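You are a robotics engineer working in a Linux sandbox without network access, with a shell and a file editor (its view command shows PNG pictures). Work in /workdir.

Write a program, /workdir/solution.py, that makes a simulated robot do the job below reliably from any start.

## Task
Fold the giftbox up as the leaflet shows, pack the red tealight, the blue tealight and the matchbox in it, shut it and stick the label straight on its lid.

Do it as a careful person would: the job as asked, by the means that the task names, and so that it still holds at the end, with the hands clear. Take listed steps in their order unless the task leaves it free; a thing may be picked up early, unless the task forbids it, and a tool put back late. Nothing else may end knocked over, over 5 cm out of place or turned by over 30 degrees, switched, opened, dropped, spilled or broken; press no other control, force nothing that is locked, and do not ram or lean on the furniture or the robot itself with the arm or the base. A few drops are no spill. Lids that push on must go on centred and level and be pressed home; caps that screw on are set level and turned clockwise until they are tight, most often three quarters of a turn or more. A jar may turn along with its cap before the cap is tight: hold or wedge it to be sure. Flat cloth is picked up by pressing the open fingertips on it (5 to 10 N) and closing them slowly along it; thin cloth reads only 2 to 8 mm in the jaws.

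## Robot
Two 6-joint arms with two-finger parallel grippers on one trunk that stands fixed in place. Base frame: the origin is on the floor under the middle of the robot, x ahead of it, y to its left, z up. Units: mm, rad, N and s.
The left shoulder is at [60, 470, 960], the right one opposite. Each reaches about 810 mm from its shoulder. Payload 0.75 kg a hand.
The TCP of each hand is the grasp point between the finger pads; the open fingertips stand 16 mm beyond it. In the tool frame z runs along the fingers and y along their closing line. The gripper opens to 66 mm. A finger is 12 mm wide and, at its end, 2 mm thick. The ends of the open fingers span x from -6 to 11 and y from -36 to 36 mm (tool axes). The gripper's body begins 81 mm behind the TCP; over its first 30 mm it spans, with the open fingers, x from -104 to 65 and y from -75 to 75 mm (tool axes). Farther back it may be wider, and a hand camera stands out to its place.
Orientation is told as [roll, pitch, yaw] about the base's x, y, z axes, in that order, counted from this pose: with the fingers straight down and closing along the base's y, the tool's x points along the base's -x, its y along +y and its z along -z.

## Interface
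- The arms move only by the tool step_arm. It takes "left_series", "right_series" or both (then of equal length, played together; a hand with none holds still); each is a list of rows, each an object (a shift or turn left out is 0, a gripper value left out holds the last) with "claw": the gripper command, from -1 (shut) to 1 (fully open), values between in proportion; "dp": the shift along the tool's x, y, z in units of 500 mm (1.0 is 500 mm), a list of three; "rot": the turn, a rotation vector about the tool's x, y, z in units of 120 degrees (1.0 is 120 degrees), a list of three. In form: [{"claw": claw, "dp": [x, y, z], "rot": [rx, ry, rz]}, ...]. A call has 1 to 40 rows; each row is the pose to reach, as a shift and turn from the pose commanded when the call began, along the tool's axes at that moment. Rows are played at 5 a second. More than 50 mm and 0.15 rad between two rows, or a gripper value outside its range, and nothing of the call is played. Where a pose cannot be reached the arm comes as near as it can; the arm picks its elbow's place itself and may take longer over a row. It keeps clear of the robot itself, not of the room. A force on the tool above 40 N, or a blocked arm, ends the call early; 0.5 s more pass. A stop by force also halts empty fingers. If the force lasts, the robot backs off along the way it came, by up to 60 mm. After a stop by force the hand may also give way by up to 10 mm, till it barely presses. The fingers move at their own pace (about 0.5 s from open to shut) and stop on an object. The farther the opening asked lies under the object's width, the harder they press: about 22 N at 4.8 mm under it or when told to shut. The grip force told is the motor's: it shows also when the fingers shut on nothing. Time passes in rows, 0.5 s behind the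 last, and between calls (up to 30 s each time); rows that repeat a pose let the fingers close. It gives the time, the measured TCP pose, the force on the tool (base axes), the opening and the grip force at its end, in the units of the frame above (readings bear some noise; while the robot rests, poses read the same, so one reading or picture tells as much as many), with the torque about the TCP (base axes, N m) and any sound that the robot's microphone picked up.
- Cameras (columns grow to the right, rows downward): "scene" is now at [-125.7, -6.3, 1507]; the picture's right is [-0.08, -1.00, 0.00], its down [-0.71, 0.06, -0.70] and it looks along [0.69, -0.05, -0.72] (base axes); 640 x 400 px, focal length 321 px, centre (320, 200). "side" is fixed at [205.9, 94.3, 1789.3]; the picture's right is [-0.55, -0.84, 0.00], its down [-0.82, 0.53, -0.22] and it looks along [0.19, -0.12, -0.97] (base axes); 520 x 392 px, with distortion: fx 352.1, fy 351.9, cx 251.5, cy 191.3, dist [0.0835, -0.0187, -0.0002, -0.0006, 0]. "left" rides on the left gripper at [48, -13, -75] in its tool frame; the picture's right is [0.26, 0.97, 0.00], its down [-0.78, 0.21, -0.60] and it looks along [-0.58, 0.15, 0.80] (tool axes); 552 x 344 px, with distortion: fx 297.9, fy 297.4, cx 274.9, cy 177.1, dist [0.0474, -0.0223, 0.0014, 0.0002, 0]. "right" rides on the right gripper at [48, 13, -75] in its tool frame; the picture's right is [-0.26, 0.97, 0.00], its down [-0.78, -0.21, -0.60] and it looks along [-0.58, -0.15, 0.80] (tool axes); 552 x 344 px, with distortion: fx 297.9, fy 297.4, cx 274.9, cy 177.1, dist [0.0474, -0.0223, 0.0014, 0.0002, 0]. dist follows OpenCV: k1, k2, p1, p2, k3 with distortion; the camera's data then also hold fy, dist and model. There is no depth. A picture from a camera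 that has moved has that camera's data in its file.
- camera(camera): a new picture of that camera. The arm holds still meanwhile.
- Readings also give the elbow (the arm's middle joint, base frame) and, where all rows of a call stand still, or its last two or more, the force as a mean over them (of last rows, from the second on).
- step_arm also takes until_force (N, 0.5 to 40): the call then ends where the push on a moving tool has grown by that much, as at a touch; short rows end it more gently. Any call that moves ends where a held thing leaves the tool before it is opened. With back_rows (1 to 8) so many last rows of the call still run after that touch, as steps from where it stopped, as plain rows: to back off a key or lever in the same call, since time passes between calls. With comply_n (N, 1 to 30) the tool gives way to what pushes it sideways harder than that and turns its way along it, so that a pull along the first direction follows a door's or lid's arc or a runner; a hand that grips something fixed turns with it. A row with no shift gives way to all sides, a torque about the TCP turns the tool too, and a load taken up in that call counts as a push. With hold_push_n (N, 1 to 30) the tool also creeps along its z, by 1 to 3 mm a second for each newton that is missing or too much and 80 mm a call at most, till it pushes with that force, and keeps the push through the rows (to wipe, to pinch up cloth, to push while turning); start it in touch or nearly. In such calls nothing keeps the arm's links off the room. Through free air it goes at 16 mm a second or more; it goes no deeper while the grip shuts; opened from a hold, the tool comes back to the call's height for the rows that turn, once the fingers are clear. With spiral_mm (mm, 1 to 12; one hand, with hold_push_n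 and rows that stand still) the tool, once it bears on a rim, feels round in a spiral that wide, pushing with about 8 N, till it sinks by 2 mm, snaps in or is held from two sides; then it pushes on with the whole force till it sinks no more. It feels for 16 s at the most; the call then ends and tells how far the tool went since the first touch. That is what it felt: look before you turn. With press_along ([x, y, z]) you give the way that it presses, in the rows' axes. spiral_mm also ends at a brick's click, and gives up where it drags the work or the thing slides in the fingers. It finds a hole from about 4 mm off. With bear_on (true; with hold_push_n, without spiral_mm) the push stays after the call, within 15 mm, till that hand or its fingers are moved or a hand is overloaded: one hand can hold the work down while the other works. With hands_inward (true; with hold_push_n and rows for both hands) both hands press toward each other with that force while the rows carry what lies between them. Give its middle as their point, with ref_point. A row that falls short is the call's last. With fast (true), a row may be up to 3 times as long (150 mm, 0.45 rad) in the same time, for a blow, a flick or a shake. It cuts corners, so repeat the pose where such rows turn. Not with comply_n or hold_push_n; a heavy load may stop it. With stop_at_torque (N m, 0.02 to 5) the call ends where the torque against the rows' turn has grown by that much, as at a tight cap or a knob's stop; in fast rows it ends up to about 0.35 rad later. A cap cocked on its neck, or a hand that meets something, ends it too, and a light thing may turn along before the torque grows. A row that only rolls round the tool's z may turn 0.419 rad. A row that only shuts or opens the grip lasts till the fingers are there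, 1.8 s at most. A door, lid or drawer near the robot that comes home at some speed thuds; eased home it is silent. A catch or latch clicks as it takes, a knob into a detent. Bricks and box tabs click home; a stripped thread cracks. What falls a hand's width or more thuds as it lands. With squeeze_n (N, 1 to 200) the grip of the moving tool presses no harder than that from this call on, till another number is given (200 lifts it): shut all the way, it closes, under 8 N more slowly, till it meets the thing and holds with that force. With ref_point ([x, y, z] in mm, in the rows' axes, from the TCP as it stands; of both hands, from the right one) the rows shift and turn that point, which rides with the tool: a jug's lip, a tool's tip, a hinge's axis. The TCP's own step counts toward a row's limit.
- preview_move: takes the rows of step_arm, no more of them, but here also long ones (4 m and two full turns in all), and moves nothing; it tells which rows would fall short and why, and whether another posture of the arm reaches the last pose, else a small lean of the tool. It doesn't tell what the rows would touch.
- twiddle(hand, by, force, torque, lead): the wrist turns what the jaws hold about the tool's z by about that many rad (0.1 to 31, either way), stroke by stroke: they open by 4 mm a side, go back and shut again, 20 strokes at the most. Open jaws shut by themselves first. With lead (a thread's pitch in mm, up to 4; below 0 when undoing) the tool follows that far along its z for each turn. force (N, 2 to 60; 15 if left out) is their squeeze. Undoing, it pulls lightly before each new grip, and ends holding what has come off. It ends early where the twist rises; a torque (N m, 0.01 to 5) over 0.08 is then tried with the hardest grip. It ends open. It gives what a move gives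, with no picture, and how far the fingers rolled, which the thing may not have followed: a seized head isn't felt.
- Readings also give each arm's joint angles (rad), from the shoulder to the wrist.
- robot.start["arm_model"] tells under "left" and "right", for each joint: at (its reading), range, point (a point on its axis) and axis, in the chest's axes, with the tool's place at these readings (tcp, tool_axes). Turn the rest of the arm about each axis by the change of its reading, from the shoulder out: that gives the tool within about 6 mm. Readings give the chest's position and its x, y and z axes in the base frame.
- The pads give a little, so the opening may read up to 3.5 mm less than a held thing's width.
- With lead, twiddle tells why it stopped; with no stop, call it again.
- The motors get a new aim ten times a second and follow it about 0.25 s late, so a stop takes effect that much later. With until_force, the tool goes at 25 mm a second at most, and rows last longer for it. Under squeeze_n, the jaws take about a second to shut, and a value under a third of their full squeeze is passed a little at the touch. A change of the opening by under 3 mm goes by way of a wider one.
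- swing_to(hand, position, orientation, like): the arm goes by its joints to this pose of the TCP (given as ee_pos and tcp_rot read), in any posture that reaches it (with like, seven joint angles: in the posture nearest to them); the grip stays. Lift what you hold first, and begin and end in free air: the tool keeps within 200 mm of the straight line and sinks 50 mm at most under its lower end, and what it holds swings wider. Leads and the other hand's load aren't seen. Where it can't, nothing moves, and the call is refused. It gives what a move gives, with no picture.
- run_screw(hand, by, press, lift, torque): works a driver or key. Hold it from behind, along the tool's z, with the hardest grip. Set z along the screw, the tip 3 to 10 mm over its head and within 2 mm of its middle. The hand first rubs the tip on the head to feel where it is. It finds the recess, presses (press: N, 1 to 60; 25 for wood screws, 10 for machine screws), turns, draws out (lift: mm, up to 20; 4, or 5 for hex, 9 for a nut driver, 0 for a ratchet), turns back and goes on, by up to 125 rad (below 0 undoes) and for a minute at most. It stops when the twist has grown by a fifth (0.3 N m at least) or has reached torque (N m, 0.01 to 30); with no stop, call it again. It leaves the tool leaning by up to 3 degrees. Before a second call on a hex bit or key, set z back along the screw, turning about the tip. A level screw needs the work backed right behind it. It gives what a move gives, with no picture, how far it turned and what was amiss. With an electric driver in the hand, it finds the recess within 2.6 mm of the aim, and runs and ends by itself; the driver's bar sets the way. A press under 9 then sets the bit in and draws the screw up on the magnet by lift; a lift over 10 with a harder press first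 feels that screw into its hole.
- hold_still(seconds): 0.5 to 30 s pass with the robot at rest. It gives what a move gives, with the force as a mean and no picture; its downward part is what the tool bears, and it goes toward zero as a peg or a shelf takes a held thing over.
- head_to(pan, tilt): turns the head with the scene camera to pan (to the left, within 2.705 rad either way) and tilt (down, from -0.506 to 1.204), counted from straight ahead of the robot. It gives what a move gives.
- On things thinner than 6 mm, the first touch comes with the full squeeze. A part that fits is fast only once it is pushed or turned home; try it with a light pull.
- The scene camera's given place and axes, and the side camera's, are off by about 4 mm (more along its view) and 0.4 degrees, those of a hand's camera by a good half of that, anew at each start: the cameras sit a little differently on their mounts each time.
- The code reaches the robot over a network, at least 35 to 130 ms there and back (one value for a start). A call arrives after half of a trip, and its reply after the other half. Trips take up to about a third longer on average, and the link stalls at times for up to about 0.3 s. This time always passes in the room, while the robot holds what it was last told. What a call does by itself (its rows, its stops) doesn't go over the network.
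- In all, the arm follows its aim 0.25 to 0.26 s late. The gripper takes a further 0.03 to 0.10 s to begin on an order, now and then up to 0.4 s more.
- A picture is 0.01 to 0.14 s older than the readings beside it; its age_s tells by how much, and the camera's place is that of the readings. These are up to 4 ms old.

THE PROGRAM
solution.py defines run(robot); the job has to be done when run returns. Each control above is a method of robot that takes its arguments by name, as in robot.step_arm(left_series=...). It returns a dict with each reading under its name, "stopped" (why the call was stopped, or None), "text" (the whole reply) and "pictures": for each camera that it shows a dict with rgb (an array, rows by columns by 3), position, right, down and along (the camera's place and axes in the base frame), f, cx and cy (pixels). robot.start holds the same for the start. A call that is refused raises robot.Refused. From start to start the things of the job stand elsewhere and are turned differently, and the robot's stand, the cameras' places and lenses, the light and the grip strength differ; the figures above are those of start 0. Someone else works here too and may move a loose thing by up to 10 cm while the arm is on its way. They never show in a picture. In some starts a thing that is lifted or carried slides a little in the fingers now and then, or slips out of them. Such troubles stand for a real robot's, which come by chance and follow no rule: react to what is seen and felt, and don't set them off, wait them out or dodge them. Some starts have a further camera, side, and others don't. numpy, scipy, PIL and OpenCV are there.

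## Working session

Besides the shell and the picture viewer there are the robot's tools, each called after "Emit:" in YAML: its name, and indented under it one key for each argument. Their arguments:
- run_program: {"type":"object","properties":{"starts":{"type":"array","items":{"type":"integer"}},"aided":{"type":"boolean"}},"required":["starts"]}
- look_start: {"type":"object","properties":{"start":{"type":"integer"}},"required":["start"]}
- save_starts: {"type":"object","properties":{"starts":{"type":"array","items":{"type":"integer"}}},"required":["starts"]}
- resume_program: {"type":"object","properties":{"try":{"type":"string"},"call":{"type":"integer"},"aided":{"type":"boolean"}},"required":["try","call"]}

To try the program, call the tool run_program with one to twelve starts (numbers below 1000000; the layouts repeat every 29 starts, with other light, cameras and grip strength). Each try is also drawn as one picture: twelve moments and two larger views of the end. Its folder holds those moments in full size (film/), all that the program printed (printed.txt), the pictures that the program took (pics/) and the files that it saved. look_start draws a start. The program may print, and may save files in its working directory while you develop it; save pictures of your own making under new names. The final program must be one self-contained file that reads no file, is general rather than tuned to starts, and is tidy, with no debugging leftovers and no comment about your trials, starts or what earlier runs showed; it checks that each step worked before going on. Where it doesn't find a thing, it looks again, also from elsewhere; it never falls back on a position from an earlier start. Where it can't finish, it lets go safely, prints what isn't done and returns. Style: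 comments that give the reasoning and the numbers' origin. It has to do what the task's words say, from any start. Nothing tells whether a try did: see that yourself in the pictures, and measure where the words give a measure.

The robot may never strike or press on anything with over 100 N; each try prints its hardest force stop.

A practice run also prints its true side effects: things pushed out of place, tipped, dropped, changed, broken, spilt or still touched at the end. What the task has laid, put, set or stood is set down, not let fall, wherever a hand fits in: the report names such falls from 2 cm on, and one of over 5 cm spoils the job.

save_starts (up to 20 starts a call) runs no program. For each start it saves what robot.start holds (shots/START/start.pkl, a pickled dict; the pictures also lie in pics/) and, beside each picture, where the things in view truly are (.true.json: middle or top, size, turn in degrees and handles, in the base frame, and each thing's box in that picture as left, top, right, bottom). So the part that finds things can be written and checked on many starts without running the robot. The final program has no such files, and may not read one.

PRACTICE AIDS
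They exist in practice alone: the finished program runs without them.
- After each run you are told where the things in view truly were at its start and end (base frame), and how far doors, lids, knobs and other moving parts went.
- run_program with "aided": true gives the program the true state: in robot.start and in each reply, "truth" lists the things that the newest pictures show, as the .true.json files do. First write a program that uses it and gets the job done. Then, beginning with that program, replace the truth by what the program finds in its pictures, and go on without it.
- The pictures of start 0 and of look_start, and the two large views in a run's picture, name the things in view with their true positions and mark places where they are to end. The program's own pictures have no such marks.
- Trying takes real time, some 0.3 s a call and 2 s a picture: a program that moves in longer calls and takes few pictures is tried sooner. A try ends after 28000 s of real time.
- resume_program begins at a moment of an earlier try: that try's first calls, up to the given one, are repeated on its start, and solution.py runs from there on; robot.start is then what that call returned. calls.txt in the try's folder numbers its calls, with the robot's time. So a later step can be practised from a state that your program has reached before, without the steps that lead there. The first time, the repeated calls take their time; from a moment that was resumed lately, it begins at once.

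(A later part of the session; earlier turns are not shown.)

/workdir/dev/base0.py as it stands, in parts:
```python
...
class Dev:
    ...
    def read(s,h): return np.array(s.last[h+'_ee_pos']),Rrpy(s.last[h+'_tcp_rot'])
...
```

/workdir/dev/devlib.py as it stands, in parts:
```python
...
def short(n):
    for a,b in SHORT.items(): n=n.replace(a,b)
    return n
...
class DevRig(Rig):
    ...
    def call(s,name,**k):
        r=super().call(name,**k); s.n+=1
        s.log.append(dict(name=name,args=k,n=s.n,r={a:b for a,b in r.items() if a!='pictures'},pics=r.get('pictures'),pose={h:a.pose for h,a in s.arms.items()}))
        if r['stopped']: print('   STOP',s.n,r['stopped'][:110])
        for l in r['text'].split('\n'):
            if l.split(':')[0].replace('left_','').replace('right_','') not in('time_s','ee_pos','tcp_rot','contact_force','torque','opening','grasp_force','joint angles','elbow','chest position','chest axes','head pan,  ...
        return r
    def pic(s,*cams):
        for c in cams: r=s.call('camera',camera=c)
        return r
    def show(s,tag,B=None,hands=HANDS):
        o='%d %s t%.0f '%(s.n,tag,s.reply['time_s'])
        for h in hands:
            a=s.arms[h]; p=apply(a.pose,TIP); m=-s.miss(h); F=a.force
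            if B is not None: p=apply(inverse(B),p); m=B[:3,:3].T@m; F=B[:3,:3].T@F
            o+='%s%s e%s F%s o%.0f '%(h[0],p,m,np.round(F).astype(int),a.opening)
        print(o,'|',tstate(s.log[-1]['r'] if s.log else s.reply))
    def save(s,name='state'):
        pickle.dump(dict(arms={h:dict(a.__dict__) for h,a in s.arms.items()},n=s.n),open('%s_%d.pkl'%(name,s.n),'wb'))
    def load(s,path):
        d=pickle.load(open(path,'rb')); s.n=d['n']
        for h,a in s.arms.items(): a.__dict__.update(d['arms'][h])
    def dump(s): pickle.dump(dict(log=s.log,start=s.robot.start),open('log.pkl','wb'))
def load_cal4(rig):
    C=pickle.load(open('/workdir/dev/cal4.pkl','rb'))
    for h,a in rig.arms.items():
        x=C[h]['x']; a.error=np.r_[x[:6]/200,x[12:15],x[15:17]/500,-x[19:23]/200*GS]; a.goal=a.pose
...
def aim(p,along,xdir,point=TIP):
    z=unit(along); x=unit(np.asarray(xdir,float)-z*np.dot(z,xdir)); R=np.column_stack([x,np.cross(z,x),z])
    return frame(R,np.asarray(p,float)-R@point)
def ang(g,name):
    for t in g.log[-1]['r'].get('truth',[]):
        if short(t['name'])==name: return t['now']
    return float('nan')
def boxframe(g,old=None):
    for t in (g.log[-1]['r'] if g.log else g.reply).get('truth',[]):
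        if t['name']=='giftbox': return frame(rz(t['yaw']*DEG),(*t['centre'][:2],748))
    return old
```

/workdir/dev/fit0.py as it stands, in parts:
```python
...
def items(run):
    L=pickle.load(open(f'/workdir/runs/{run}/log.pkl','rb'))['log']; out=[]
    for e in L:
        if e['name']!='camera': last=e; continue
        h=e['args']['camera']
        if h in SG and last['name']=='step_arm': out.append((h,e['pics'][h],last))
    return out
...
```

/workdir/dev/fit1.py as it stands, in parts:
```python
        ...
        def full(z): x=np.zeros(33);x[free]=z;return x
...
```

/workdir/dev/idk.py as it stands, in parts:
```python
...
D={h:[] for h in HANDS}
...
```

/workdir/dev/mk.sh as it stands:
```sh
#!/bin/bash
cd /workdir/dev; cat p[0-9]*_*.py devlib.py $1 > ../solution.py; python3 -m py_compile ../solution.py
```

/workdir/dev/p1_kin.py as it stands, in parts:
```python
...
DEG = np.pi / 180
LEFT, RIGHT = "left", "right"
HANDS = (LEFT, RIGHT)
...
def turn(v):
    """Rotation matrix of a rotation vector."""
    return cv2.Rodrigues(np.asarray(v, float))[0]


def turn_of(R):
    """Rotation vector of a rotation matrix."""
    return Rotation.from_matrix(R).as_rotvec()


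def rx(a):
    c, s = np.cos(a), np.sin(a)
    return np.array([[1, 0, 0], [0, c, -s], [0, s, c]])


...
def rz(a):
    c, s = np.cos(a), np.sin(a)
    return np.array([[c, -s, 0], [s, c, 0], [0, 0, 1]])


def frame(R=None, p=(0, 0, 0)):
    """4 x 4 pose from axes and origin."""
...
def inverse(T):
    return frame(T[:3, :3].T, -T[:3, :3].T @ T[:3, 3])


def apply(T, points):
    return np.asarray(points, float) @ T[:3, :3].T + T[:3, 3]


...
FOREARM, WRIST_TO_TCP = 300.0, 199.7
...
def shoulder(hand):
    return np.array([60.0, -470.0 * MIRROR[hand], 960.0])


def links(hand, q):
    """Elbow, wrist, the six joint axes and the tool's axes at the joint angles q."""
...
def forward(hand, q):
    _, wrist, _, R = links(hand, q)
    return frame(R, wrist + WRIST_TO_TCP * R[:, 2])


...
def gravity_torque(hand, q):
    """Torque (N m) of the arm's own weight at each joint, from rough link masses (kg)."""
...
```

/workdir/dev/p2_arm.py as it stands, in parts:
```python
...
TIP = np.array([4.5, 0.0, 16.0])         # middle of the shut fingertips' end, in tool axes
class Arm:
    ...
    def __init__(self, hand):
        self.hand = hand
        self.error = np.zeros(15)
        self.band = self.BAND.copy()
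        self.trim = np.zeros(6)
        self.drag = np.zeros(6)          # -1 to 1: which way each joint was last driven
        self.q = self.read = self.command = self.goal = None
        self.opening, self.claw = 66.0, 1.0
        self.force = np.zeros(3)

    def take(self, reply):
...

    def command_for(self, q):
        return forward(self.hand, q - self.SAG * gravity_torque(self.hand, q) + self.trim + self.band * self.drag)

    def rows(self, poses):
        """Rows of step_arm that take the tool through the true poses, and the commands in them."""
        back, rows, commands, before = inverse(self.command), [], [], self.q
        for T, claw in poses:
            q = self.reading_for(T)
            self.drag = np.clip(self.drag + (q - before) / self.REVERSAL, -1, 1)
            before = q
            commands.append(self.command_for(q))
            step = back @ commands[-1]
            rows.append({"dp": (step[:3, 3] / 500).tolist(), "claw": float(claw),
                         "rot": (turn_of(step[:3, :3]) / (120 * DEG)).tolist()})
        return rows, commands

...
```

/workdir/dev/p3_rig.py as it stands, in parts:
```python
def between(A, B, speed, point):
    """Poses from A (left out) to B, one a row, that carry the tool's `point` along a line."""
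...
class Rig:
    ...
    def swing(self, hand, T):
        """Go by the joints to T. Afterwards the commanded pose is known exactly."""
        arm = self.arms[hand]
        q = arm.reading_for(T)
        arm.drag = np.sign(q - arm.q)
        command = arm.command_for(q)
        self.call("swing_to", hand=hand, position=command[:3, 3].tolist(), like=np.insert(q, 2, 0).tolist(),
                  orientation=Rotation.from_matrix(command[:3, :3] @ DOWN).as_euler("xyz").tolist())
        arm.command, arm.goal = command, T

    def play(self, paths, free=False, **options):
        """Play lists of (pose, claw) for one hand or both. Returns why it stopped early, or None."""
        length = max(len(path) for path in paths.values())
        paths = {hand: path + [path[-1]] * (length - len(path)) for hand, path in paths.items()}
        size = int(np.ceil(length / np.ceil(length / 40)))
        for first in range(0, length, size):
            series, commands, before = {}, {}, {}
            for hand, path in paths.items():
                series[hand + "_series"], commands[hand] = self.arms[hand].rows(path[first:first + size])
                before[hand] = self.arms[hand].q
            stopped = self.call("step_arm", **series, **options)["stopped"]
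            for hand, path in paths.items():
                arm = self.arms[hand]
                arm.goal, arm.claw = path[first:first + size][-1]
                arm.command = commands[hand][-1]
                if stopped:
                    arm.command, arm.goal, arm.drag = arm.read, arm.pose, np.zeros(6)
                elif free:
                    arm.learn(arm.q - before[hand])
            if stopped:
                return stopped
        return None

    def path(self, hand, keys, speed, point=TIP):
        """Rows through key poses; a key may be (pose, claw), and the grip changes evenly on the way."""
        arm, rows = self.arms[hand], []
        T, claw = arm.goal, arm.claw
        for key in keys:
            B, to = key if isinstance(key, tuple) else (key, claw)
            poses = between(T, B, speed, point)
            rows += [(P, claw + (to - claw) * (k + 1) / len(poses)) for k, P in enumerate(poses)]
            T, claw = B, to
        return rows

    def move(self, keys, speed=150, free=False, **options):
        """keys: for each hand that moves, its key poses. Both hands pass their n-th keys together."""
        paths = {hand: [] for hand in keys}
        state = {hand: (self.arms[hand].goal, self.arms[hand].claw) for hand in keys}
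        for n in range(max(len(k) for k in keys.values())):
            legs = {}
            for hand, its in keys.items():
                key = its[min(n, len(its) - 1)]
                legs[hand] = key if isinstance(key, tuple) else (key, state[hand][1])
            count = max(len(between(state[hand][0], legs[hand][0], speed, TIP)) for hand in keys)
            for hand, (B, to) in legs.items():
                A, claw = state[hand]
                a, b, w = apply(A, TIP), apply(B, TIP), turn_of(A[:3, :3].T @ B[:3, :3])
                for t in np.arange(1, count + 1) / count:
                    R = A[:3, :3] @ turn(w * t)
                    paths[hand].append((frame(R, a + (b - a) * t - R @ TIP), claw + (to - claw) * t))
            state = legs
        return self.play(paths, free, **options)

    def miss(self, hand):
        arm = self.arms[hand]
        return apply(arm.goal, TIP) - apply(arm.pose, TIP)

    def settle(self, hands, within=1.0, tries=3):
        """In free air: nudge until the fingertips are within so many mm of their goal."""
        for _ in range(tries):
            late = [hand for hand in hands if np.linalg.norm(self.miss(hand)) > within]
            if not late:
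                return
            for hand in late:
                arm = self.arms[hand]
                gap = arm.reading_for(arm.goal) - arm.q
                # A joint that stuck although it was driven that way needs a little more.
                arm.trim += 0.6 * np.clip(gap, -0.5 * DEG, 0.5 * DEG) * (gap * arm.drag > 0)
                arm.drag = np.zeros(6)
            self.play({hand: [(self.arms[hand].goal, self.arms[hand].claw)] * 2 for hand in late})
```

```bash
cd /workdir/dev; cat >> idk.py <<'E'
im=np.full((600,1500,3),255,np.uint8)
for k,h in enumerate(HANDS):
    e,t,g=[np.array(v) for v in zip(*D[h])]
    for j in range(6):
        x0,y0=125+250*j,150+300*k; sx=100/max(abs(t[:,j]).max(),.1); 
        cv2.line(im,(x0-110,y0),(x0+110,y0),(200,200,200)); cv2.line(im,(x0,y0-140),(x0,y0+140),(200,200,200)); cv2.putText(im,'J%d +-%.1fNm'%(j+1,100/sx),(x0-110,y0-130),0,.45,(0,0,0))
        for d in(-2,-1,1,2): cv2.line(im,(x0-4,y0+50*d),(x0+4,y0+50*d),(0,0,0))
        for a,b in zip(e[:,j],t[:,j]): cv2.circle(im,(int(x0-b*sx),int(y0-a/DEG*50)),2,(200,0,0),-1)
cv2.imwrite('/workdir/pics/a.png',im)
E
python3 idk.py >/dev/null; grep -n "mean\|force" /workdir/runs/015_start4/printed.txt | head -3; python3 - <<'E'
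import pickle
L=pickle.load(open('/workdir/runs/015_start4/log.pkl','rb'))['log']
print(L[12]['r']['text']); print(L[12]['r'].keys())
E
```

```text
time_s: 15.2
left_ee_pos: [412.9, 80.4, 767.9]
left_tcp_rot: [-0.129, -0.016, -0.132]
left_contact_force: [-4.0, 5.6, 1.7]
left_torque: [-0.01, -0.05, -0.05]
left_opening: 65.8
left_grasp_force: 0.0
left_joint angles: [0.799, 0.789, 0.0, 1.354, 0.119, 0.909, 0.597]
left_elbow: [240.4, 286.6, 1127.4]
right_ee_pos: [338.2, -68.4, 763.9]
right_tcp_rot: [0.463, -0.079, 0.011]
right_contact_force: [-4.6, -5.0, 8.8]
right_torque: [-0.02, 0.13, 0.02]
right_opening: 0.3
right_grasp_force: 25.6
right_joint angles: [0.866, 0.602, 0.0, 1.85, 0.723, 0.372, 0.199]
right_elbow: [200.5, -300.1, 1172.3]
left joints allow a turn about the tool's z of: [3.665, -2.443]
chest position: [-0.3, -0.0, 959.9]
chest axes: [[1.0, 0.0, 0.0001], [0.0, 1.0, 0.0], [-0.0001, 0.0, 1.0]]
head pan, tilt: [0.086, 0.89]
dict_keys(['stopped', 'text', 'time_s', 'left_ee_pos', 'left_tcp_rot', 'left_contact_force', 'left_torque', 'left_opening', 'left_grasp_force', 'left_joint angles', 'left_elbow', 'right_ee_pos', 'right_tcp_rot', 'right_contact_force', 'right_torque', 'right_opening', 'right_grasp_force', 'right_joint angles', 'right_elbow', "left joints allow a turn about the tool's z of", 'chest position', 'chest axes', 'head pan, tilt', 'truth'])
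```

View /workdir/pics/a.png

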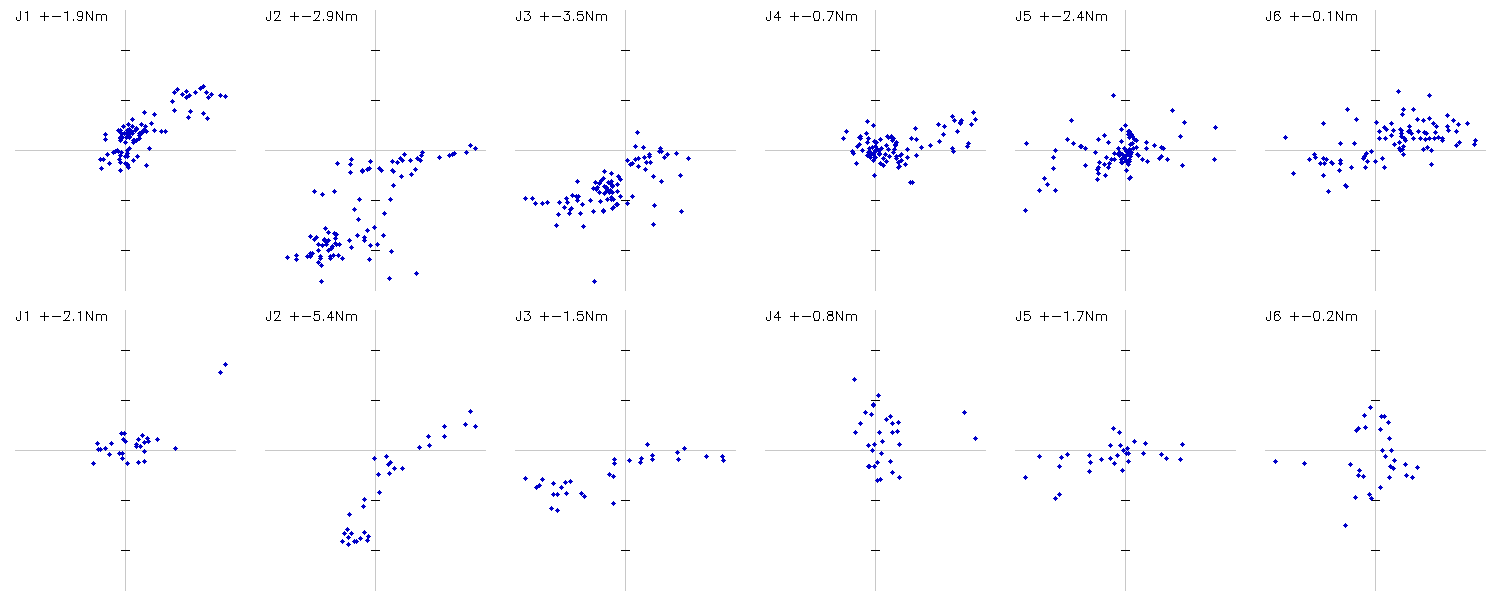

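```bash
cd /workdir/dev; python3 - <<'E'
s=open('p2_arm.py').read()
s=s.replace('''    BAND =''','''    GIVE = np.array([0.5, 0.15, 0.15, 0.65, 0.2, 1.5]) * DEG   # per N m of a load on the tool
    BAND =''',1)
s=s.replace('''        self.force = np.zeros(3)
''','''        self.force, self.push = np.zeros(3), np.zeros(3)
''',1)
s=s.replace('''    def command_for(self, q):
        return forward(self.hand, q - self.SAG * gravity_torque(self.hand, q) + self.trim + self.band * self.drag)
''','''    def command_for(self, q, push=(0, 0, 0)):
        """The pose to command so that the joints read q while the fingertips push with `push` (N)."""
        elbow, wrist, axes, R = links(self.hand, q)
        levers = wrist + (WRIST_TO_TCP + TIP[2]) * R[:, 2] - np.array([shoulder(self.hand)] * 2 + [elbow] + [wrist] * 3)
        torque = np.cross(axes, levers) @ np.asarray(push, float) / 1000
        return forward(self.hand, q - self.SAG * gravity_torque(self.hand, q) + self.GIVE * torque
                       + self.trim + self.band * self.drag)
''')
s=s.replace("for T, claw in poses:","for T, claw, push in poses:").replace("commands.append(self.command_for(q))","commands.append(self.command_for(q, push))")
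open('p2_arm.py','w').write(s)
s=open('p3_rig.py').read()
s=s.replace("arm.goal, arm.claw = path","arm.goal, arm.claw, arm.push = path")
s=s.replace("arm.command, arm.goal, arm.drag = arm.read, arm.pose, np.zeros(6)","arm.command, arm.goal, arm.drag, arm.push = arm.read, arm.pose, np.zeros(6), np.zeros(3)")
s=s.replace("arm.command, arm.goal = command, T","arm.command, arm.goal, arm.push = command, T, np.zeros(3)")
a=s.index("    def path(self"); b=s.index("    def miss(")
s=s[:a]+'''    def move(self, keys, speed=150, free=False, **options):
        """keys: for each hand that moves, its keys. Both hands pass their n-th keys together.

        A key is a pose, (pose, claw) or (pose, claw, push); a claw of None stays as it is.
        """
        paths = {hand: [] for hand in keys}
        state = {hand: (self.arms[hand].goal, self.arms[hand].claw, self.arms[hand].push) for hand in keys}
        for n in range(max(len(k) for k in keys.values())):
            legs = {}
            for hand, its in keys.items():
                key = its[min(n, len(its) - 1)]
                B, claw, push = ((key if isinstance(key, tuple) else (key,)) + (None, None))[:3]
                legs[hand] = (B, state[hand][1] if claw is None else claw, np.zeros(3) if push is None else push)
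            count = max(len(between(state[hand][0], legs[hand][0], speed, TIP)) for hand in keys)
            for hand, (B, to, harder) in legs.items():
                A, claw, push = state[hand]
                a, b, w = apply(A, TIP), apply(B, TIP), turn_of(A[:3, :3].T @ B[:3, :3])
                for t in np.arange(1, count + 1) / count:
                    R = A[:3, :3] @ turn(w * t)
                    paths[hand].append((frame(R, a + (b - a) * t - R @ TIP), claw + (to - claw) * t,
                                        push + (harder - push) * t))
            state = legs
        return self.play(paths, free, **options)

'''+s[b:]
s=s.replace("[(self.arms[hand].goal, self.arms[hand].claw)] * 2","[(self.arms[hand].goal, self.arms[hand].claw, np.zeros(3))] * 2")
open('p3_rig.py','w').write(s)
E
cat > e12.py <<'E'
def run(robot):
    g=DevRig(robot); load_cal4(g); B=frame(rz(-90*DEG),(339,-50,748))
    for hand,other,s,trials in((LEFT,RIGHT,-1,(('Lbear',64,8,12),('Lfear',-64,12,12))),(RIGHT,LEFT,1,(('Rfear',-64,12,5),('Rbear',64,16,12)))):
        OUT=np.array([4.5,-33*s,16.]); F=lambda x,y,z:B[:3,:3]@np.array([x,y,z],float)
        def P(x,y,z,roll=12): return B@aim((s*x,y,z),(-s*np.sin(roll*DEG),0,-np.cos(roll*DEG)),(0,-1,0),OUT)
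        def H(z): return B@aim((-20*s,0,z),(.5*s,0.1,-1),(0,-1,0))
        g.swing(hand,P(165,0,120)); g.swing(other,H(80))
        g.move({other:[(H(12),-1)]},free=True); g.settle([other]); g.move({other:[H(3),(H(3),None,F(0,0,-15)),(H(3),None,F(0,0,-30))]},speed=30); g.show('hold',B,[other])
        for name,y,N,roll in trials:
            x=155.5; L=42; B=boxframe(g,B)
            g.move({hand:[(P(x+6,y,60,roll),1),P(x+6,y,10,roll)]},free=True); g.settle([hand])
            g.move({hand:[P(x+6,y,1,roll),(P(x+6,y,1,roll),1,F(0,0,-4))]},speed=30); g.show('down',B,[hand])
            g.move({hand:[(P(x,y,1,roll),1,F(-s*2,0,-4))]+[(P(x,y,1,roll),1,F(-s*N*k,0,-3)) for k in(.5,.75,1)]},speed=20); g.show('push',B,[hand])
            o=''
            for z in (3,6,9,12,15,20,25):
                th=np.arcsin(z/L)
                g.move({hand:[(P(x-L+L*np.cos(th),y,z,roll),1,F(-s*N*np.cos(th),0,-N*np.sin(th)))]},speed=30)
                p=apply(inverse(B)@g.arms[hand].pose,OUT); o+=' (%.1f %.0f %.1f: %.1f)'%(x-s*p[0],p[1]-y,p[2],ang(g,name))
                if x-s*p[0]>L-L*np.cos(th)+6: break
            print(name,o)
            g.move({hand:[P(x+10,y,28,roll),P(x+10,y,60,roll)]},speed=80); g.show('off',B,[hand])
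        g.move({other:[H(120)]})
    g.save(); g.dump()
E
./mk.sh e12.py
```

```text
(no output)
```

Emit:
run_program:
  starts: [4]
  aided: true

```text
start 4: the program ran to its end; ended at 60 s after 51 calls; force stops 0; side effects: none; picture: runs/018_start4/film.png
truly, at the start (base frame, mm): giftbox middle [339.0, -50.0, 749.0], turned -90.0 degrees; red tealight middle [524.0, 319.0, 759.0], turned 113.0 degrees; giftbox inside top [343.0, -50.0, 750.0], turned -90.0 degrees; blue tealight middle [434.0, 207.0, 759.0], turned -144.0 degrees; matchbox middle [553.0, 144.0, 756.0], turned -83.0 degrees; label middle [393.0, -355.0, 823.0], turned -90.0 degrees; giftbox right outer wall middle [339.0, -189.0, 749.0], turned to 0.0 degrees (shut 90.0, open 0.0); giftbox right front ear middle [271.0, -183.0, 749.0], turned to -0.0 degrees (shut 90.0, open 0.0); giftbox right wall top middle [339.0, -215.0, 749.0], turned to -0.0 degrees (shut 90.0, open 0.0); giftbox right back ear middle [407.0, -183.0, 749.0], turned to 0.0 degrees (shut 90.0, open 0.0); giftbox right inner wall middle [339.0, -240.0, 749.0], turned to -0.0 degrees (shut 90.0, open 0.0); giftbox front wall middle [270.0, -50.0, 749.0], turned to 0.0 degrees (shut 90.0, open 0.0); giftbox left inner wall middle [339.0, 140.0, 749.0], turned to -0.0 degrees (shut 90.0, open 0.0); giftbox left wall top middle [339.0, 115.0, 749.0], turned to -0.0 degrees (shut 90.0, open 0.0); giftbox left outer wall middle [339.0, 89.0, 749.0], turned to 0.0 degrees (shut 90.0, open 0.0); giftbox left front ear middle [271.0, 83.0, 749.0], turned to -0.0 degrees (shut 90.0, open 0.0)
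truly, at the end (base frame, mm): giftbox middle [339.0, -49.0, 749.0], turned -90.0 degrees; red tealight middle [524.0, 319.0, 759.0], turned 113.0 degrees; giftbox inside top [343.0, -49.0, 750.0], turned -90.0 degrees; blue tealight middle [434.0, 207.0, 759.0], turned -144.0 degrees; matchbox middle [553.0, 144.0, 756.0], turned -83.0 degrees; label middle [393.0, -355.0, 823.0], turned -90.0 degrees; giftbox right back ear middle [407.0, -182.0, 749.0], turned to 0.0 degrees (shut 90.0, open 0.0); giftbox right outer wall middle [339.0, -189.0, 749.0], turned to 0.0 degrees (shut 90.0, open 0.0); giftbox right lid wing middle [478.0, -174.0, 749.0], turned to 0.0 degrees (shut 90.0, open 0.0); giftbox right wall top middle [339.0, -215.0, 749.0], turned to -0.0 degrees (shut 90.0, open 0.0); giftbox right inner wall middle [339.0, -240.0, 749.0], turned to -0.0 degrees (shut 90.0, open 0.0); giftbox back wall middle [409.0, -49.0, 749.0], turned to -0.0 degrees (shut 90.0, open 0.0); green project board middle [404.0, -50.0, 744.0], turned -90.0 degrees; giftbox front wall middle [270.0, -50.0, 749.0], turned to 0.3 degrees (shut 90.0, open 0.0); giftbox right front ear middle [271.0, -182.0, 749.0], turned to 0.9 degrees (shut 90.0, open 0.0); giftbox lid middle [477.0, -49.0, 749.0], turned to -0.1 degrees (shut 90.0, open 0.0)
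truly, parts that move: giftbox right outer wall turns from 90 (shut) to 0 (open) degrees: 0 at the start, 0 to 0 on the way, 0 at the end; giftbox right front ear turns from 90 (shut) to 0 (open) degrees: -0 at the start, -0 to 3.2 on the way, 0.9 at the end; giftbox right wall top turns from 90 (shut) to 0 (open) degrees: -0 at the start, -0 to -0 on the way, -0 at the end; giftbox right back ear turns from 90 (shut) to 0 (open) degrees: 0 at the start, 0 to 8.2 on the way, 0 at the end; giftbox right inner wall turns from 90 (shut) to 0 (open) degrees: -0 at the start, -0 to -0 on the way, -0 at the end; giftbox front wall turns from 90 (shut) to 0 (open) degrees: 0 at the start, 0 to 0.3 on the way, 0.3 at the end; giftbox left inner wall turns from 90 (shut) to 0 (open) degrees: -0 at the start, -0 to -0 on the way, -0 at the end; giftbox left wall top turns from 90 (shut) to 0 (open) degrees: -0 at the start, -0 to -0 on the way, -0 at the end
5 hold t7 r[19.2  1.   4. ] e[-0.8  1.   1. ] F[ 8 -4 27] o0  | box [339 -50 749] -90 t0
10 down t13 l[-128.5   64.9    7.5] e[ 0.7  0.9 -0.4] F[-3 -2  4] o66  | box [339 -50 749] -90 t0
11 push t14 l[-123.8   63.5    7.1] e[-0.6 -0.5 -0.8] F[-8 -2  2] o66  | box [339 -50 749] -90 t0
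Lbear  (-0.7 -1 0.5: 0.0) (0.8 -2 4.0: 1.5) (12.4 -8 9.9: 1.1)
15 off t18 l[-133.4   64.4   66.1] e[-0.2  0.4 -0.7] F[ 1  0 -3] o66  | Lbear 1.1, box [339 -49 749] -90 t0
18 down t22 l[-130.6  -64.9    7.5] e[-1.4 -0.9 -0.3] F[ 0  1 13] o66  | box [340 -49 749] -90 t0
19 push t24 l[-122.2  -64.2    7.6] e[ 1.1 -0.2 -0.2] F[-9 -1  5] o66  | box [340 -49 749] -90 t0
Lfear  (0.8 -0 2.2: 2.0) (1.0 -0 5.2: 4.4) (9.7 -4 12.2: 0.8)
23 off t28 l[-134.1  -62.3   67.4] e[-0.9  1.7  0.6] F[ 1  0 -2] o66  | Lfear 0.8, box [340 -49 749] -90 t0
30 hold t36 l[-18.7  -0.1   2.9] e[ 1.3 -0.1 -0.1] F[-7 -3 23] o0  | Lbear 1.1, Lfear 0.8, box [339 -50 749] -90 t0
33 down t40 r[127.9 -63.6   4.6] e[-0.7  0.4  0.7] F[ 0 -1 10] o66  | Lbear 1.1, Lfear 0.8, box [339 -50 749] -90 t0
34 push t41 r[122.3 -63.    4.5] e[-0.3  1.   0.6] F[11 -2  7] o66  | Lbear 1.1, box [339 -50 749] -90 t0
Rfear  (0.2 -0 3.0: 1.8) (0.4 -1 4.9: 3.2) (11.8 -2 11.7: 1.0)
38 off t45 r[131.7 -62.3  62.8] e[-0.9  1.7 -0.1] F[-1 -1 -4] o66  | Lbear 1.1, Lfear 0.8, Rfear 1.0, box [339 -50 749] -90 t0
43 down t51 r[130.   61.9   8. ] e[ 0.7 -2.1  0.1] F[ 2  0 11] o66  | Lbear 1.1, box [339 -50 749] -90 t0
44 push t53 r[123.1  64.    8.1] e[-0.1  0.   0.3] F[12  0  6] o66  | Lbear 1.1, box [339 -50 749] -90 t0
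Rbear  (-0.1 -2 1.6: 0.0) (-0.0 -3 3.0: 2.0) (0.2 -3 6.7: 6.2) (0.5 -2 8.3: 8.2) (25.0 -13 15.8: 0.0)
50 off t58 r[134.8  65.5  66.8] e[ 1.6  1.5 -0.1] F[-1  0 -3] o66  | Lbear 1.1, box [340 -50 749] -90 t0
```

```bash
cd /workdir
cd dev; cat > e13.py <<'E'
def run(robot):
    g=DevRig(robot); load_cal4(g); B=frame(rz(-90*DEG),(339,-50,748))
    hand,other,s=RIGHT,LEFT,1; Y=-22
    F=lambda x,y,z:B[:3,:3]@np.array([x,y,z],float)
    def P(x,z,roll=12,op=66): return B@aim((s*x,Y,z),(-s*np.sin(roll*DEG),0,-np.cos(roll*DEG)),(0,-1,0),np.array([4.5,-op/2*s,16.]))
    def H(z): return B@aim((-20*s,0,z),(.5*s,0.1,-1),(0,-1,0))
    g.swing(hand,P(220,100)); g.swing(other,H(80))
    g.move({other:[(H(12),-1)],hand:[P(220,10)]},free=True); g.settle(HANDS)
    g.move({other:[H(3),(H(3),None,F(0,0,-20))],hand:[P(220,1),(P(220,1),1,F(0,0,-4))]},speed=30); g.show('hold',B)
    N=6
    g.move({hand:[(P(213,1),1,F(-s*2,0,-4)),(P(213,1),1,F(-s*N,0,-3)),(P(213,1),1,F(-s*N,0,-3))]},speed=20); g.show('push',B,[hand])
    g.move({hand:[(P(213,7),1,F(-s*N,0,0))]},speed=20); g.show('lift',B,[hand])
    g.move({hand:[P(213,7),P(222,7)]},speed=30); g.show('back',B,[hand])
    g.move({hand:[P(222,7,30),P(221,1,30),(P(220,1,30),1,F(0,0,-3))]},speed=60); g.show('down',B,[hand])
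    g.move({hand:[(P(205,1,30),1,F(-2*s,0,-3))]},speed=20); g.show('under',B,[hand]); g.save()
    g.move({hand:[(P(205,2,30,o),o/33-1) for o in(56,46,36,28,22,18,18)]},speed=60); g.show('near',B,[hand])
    g.move({hand:[(P(205+(181-205)*t,2+24*t,30,18*(1-t)),18*(1-t)/33-1) for t in np.linspace(0,1,7)]},speed=60); g.show('pinch',B,[hand]); g.pic(hand)
    g.move({other:[H(3),H(60),B@aim((-230,0,130),(.7,0,-.7),(0,-1,0))]}); g.show('free',B); g.save()
    G=inverse(B)@g.arms[hand].goal
    def roll(a,lift): return B@frame(rx(a*DEG),(0,0,lift))@G
    def z():
        print({short(t['name']):int(t['centre'][2]-749) for t in g.reply['truth'] if 'centre' in t and 'giftbox' in t['name']})
    for a,l in((0,20),(-10,40),(0,20),(10,20),(20,32)):
        g.move({hand:[roll(a,l)]},speed=60); g.show('roll %d'%a,B,[hand]); z()
    g.pic('scene','left')
    g.call('hold_still',seconds=8); g.show('wait',B,[hand]); z()
    g.move({hand:[roll(10,20),roll(0,0)]},speed=60); g.show('down',B,[hand]); z()
    g.save(); g.dump()
E
./mk.sh e13.py
```

```text
(no output)
```

Emit:
run_program:
  starts: [4]
  aided: true

```text
start 4: the program ran to its end; ended at 40 s after 25 calls; force stops 0; side effects: giftbox right inner is still touched; picture: runs/019_start4/film.png
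truly, at the start (base frame, mm): giftbox middle [339.0, -50.0, 749.0], turned -90.0 degrees; red tealight middle [524.0, 319.0, 759.0], turned 113.0 degrees; giftbox inside top [343.0, -50.0, 750.0], turned -90.0 degrees; blue tealight middle [434.0, 207.0, 759.0], turned -144.0 degrees; matchbox middle [553.0, 144.0, 756.0], turned -83.0 degrees; label middle [393.0, -355.0, 823.0], turned -90.0 degrees; giftbox right outer wall middle [339.0, -189.0, 749.0], turned to 0.0 degrees (shut 90.0, open 0.0); giftbox right front ear middle [271.0, -183.0, 749.0], turned to -0.0 degrees (shut 90.0, open 0.0); giftbox right wall top middle [339.0, -215.0, 749.0], turned to -0.0 degrees (shut 90.0, open 0.0); giftbox right back ear middle [407.0, -183.0, 749.0], turned to 0.0 degrees (shut 90.0, open 0.0); giftbox right inner wall middle [339.0, -240.0, 749.0], turned to -0.0 degrees (shut 90.0, open 0.0); giftbox front wall middle [270.0, -50.0, 749.0], turned to 0.0 degrees (shut 90.0, open 0.0); giftbox left inner wall middle [339.0, 140.0, 749.0], turned to -0.0 degrees (shut 90.0, open 0.0); giftbox left wall top middle [339.0, 115.0, 749.0], turned to -0.0 degrees (shut 90.0, open 0.0); giftbox left outer wall middle [339.0, 89.0, 749.0], turned to 0.0 degrees (shut 90.0, open 0.0); giftbox left front ear middle [271.0, 83.0, 749.0], turned to -0.0 degrees (shut 90.0, open 0.0)
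truly, at the end (base frame, mm): giftbox middle [342.0, -48.0, 749.0], turned -90.0 degrees; red tealight middle [524.0, 319.0, 759.0], turned 113.0 degrees; giftbox inside top [346.0, -48.0, 750.0], turned -90.0 degrees; blue tealight middle [434.0, 207.0, 759.0], turned -144.0 degrees; matchbox middle [553.0, 144.0, 756.0], turned -83.0 degrees; label middle [393.0, -355.0, 823.0], turned -90.0 degrees; giftbox right inner wall middle [342.0, -228.0, 769.0], turned to 49.6 degrees (shut 90.0, open 0.0); giftbox right wall top middle [342.0, -213.0, 750.0], turned to 9.3 degrees (shut 90.0, open 0.0); giftbox right outer wall middle [342.0, -188.0, 749.0], turned to -0.0 degrees (shut 90.0, open 0.0); giftbox right front ear middle [275.0, -181.0, 750.0], turned to 0.1 degrees (shut 90.0, open 0.0); giftbox right back ear middle [410.0, -181.0, 749.0], turned to 0.0 degrees (shut 90.0, open 0.0); giftbox left inner wall middle [342.0, 142.0, 750.0], turned to 0.4 degrees (shut 90.0, open 0.0); giftbox left wall top middle [342.0, 117.0, 750.0], turned to 0.6 degrees (shut 90.0, open 0.0); label feeder middle [445.0, -355.0, 785.0], turned -90.0 degrees; giftbox left outer wall middle [342.0, 91.0, 749.0], turned to 0.4 degrees (shut 90.0, open 0.0); giftbox right lid wing middle [482.0, -173.0, 750.0], turned to -0.0 degrees (shut 90.0, open 0.0)
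truly, parts that move: giftbox right outer wall turns from 90 (shut) to 0 (open) degrees: 0 at the start, 0 to 8.1 on the way, -0 at the end; giftbox right front ear turns from 90 (shut) to 0 (open) degrees: -0 at the start, -0 to 0.1 on the way, 0.1 at the end; giftbox right wall top turns from 90 (shut) to 0 (open) degrees: -0 at the start, -0 to 9.3 on the way, 9.3 at the end; giftbox right back ear turns from 90 (shut) to 0 (open) degrees: 0 at the start, 0 to 0 on the way, 0 at the end; giftbox right inner wall turns from 90 (shut) to 0 (open) degrees: -0 at the start, -0 to 50.8 on the way, 49.6 at the end; giftbox front wall turns from 90 (shut) to 0 (open) degrees: 0 at the start, 0 to 0.3 on the way, 0.3 at the end; giftbox left inner wall turns from 90 (shut) to 0 (open) degrees: -0 at the start, -0 to 0.4 on the way, 0.4 at the end; giftbox left wall top turns from 90 (shut) to 0 (open) degrees: -0 at the start, -0 to 0.6 on the way, 0.6 at the end
] o18  | Rin 3.5, Rout 3.8, Rwall top 3.7, box [339 -49 749] -90 t0
14 pinch t20 r[181.  -22.6  27.5] e[-0.  -0.6  1.5] F[ 2 -1 -3] o1  | Rin 51, Rout 0.6, Rwall top 8.4, box [339 -49 749] -90 t0
16 free t23 l[-229.5    0.1  130.4] e[0.5 0.1 0.4] F[ 2  3 -2] o0 r[179.6 -20.9  28.9] e[-1.4  1.1  2.9] F[ 0 -1 -2] o1  | Rin 48, Rout 2.2, Rwall top 8.7, box [340 -47 749] -89 t0
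17 roll 0 t24 r[178.7 -20.9  48.3] e[-2.3  1.1  2.3] F[ 0  0 -4] o1  | Lout 1.8, Lwall top 0.4, Rin 42, Rout 6.9, Rwall top 7.9, box [340 -47 756] -89 t3
{'giftbox': 7, 'Rin': 42, 'Rwall top': 22, 'Rout': 17, 'Rfear': 14, 'Rbear': 14, 'Lin': 0, 'Lwall top': 0, 'Lout': 1, 'Rwing': 14}
18 roll -10 t25 r[180.2 -15.3  69.9] e[-0.8  1.8  0.5] F[ 1 -3  2] o1  | Lfear 1.0, Lout 0.9, Lwall top 0.4, Rin 42, Rout 7.2, Rwall top 7.8, box [339 -48 777] -89 t10
{'giftbox': 28, 'Rin': 60, 'Rwall top': 40, 'Rout': 35, 'Rfear': 44, 'Rbear': 22, 'Lin': 24, 'Lwall top': 24, 'Lout': 24, 'Lfear': 36}
19 roll 0 t26 r[179.7 -21.8  47.9] e[-1.3  0.2  1.9] F[ 0  2 -1] o1  | Lin 0.4, Lout 2.0, Lwall top 0.6, Rin 41, Rout 8.1, Rwall top 7.7, box [338 -48 755] -89 t3
{'giftbox': 6, 'Rin': 41, 'Rwall top': 21, 'Rout': 16, 'Rfear': 12, 'Rbear': 13, 'Lin': 0, 'Lwall top': 0, 'Lout': 1, 'Rwing': 14}
20 roll 10 t28 r[180.8 -26.1  43. ] e[-0.2  0.1  1.3] F[-2  3 -3] o1  | Lbear 1.3, Lin 0.4, Lout 0.7, Lwall top 0.6, Rin 45, Rout 5.9, Rwall top 8.2, box [338 -48 764] -89 t10
{'giftbox': 15, 'Rin': 41, 'Rwall top': 21, 'Rout': 18, 'Rfear': 4, 'Rbear': 27, 'Lin': 17, 'Lwall top': 16, 'Lout': 16, 'Lbear': 28, 'Rwing': 40}
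21 roll 20 t29 r[180.8 -29.2  50.4] e[-0.2  0.4  1.4] F[-1  3 -2] o1  | Lbear 1.3, Lin 0.4, Lout 0.5, Lwall top 0.6, Rin 47, Rout 3.6, Rwall top 8.8, box [338 -48 779] -89 t20
{'giftbox': 30, 'Rin': 52, 'Rwall top': 33, 'Rout': 31, 'Rfear': 8, 'Rbear': 52, 'Lin': 31, 'Lwall top': 30, 'Lbear': 53, 'Lout': 30, 'Rwing': 76}
24 wait t38 r[181.  -29.8  50.5] e[ 0.  -0.3  1.6] F[-1  3 -2] o1  | Lbear 1.3, Lin 0.4, Lout 0.5, Lwall top 0.6, Rin 47, Rout 3.8, Rwall top 8.8, box [339 -48 778] -89 t19
{'giftbox': 29, 'Rin': 52, 'Rwall top': 33, 'Rout': 31, 'Rfear': 8, 'Rbear': 52, 'Lin': 30, 'Lwall top': 30, 'Lout': 29, 'Lbear': 52, 'Rwing': 76}
25 down t40 r[180.7 -19.9  27.1] e[-0.3  2.1  1.1] F[ 1 -3  3] o1  | Lin 0.4, Lout 0.4, Lwall top 0.6, Rin 50, Rwall top 9, box [342 -48 749] -90 t0
{'giftbox': 0, 'Rin': 20, 'Rwall top': 1, 'Rout': 0, 'Rfear': 1, 'Rbear': 0, 'Lin': 1, 'Lwall top': 1, 'Lout': 0, 'Rwing': 0}
```

```bash
cd /workdir; ls; ls dev; ls runs
```

```text
__pycache__
dev
mont.py
pics
runs
shots
solution.py
start0
tab.py
base0.py
cal4.pkl
cal4.py
devlib.py
e1.py
e10.py
e11.py
e12.py
e13.py
e2.py
e3.py
e4.py
e5.py
e6.py
e7.py
e8.py
e9.py
f0.pkl
fit0.py
fit1.py
hull.py
idk.py
idn.py
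mk.sh
p1_kin.py
p2_arm.py
p3_rig.py
rect.py
t.py
util.py
003_start4
005_start4
006_start4
007_start4
007_start5
007_start6
008_start4
009_start4
010_start4
011_start4
012_start4
013_start4
014_start4
015_start4
016_start4
017_start4
018_start4
019_start4
```

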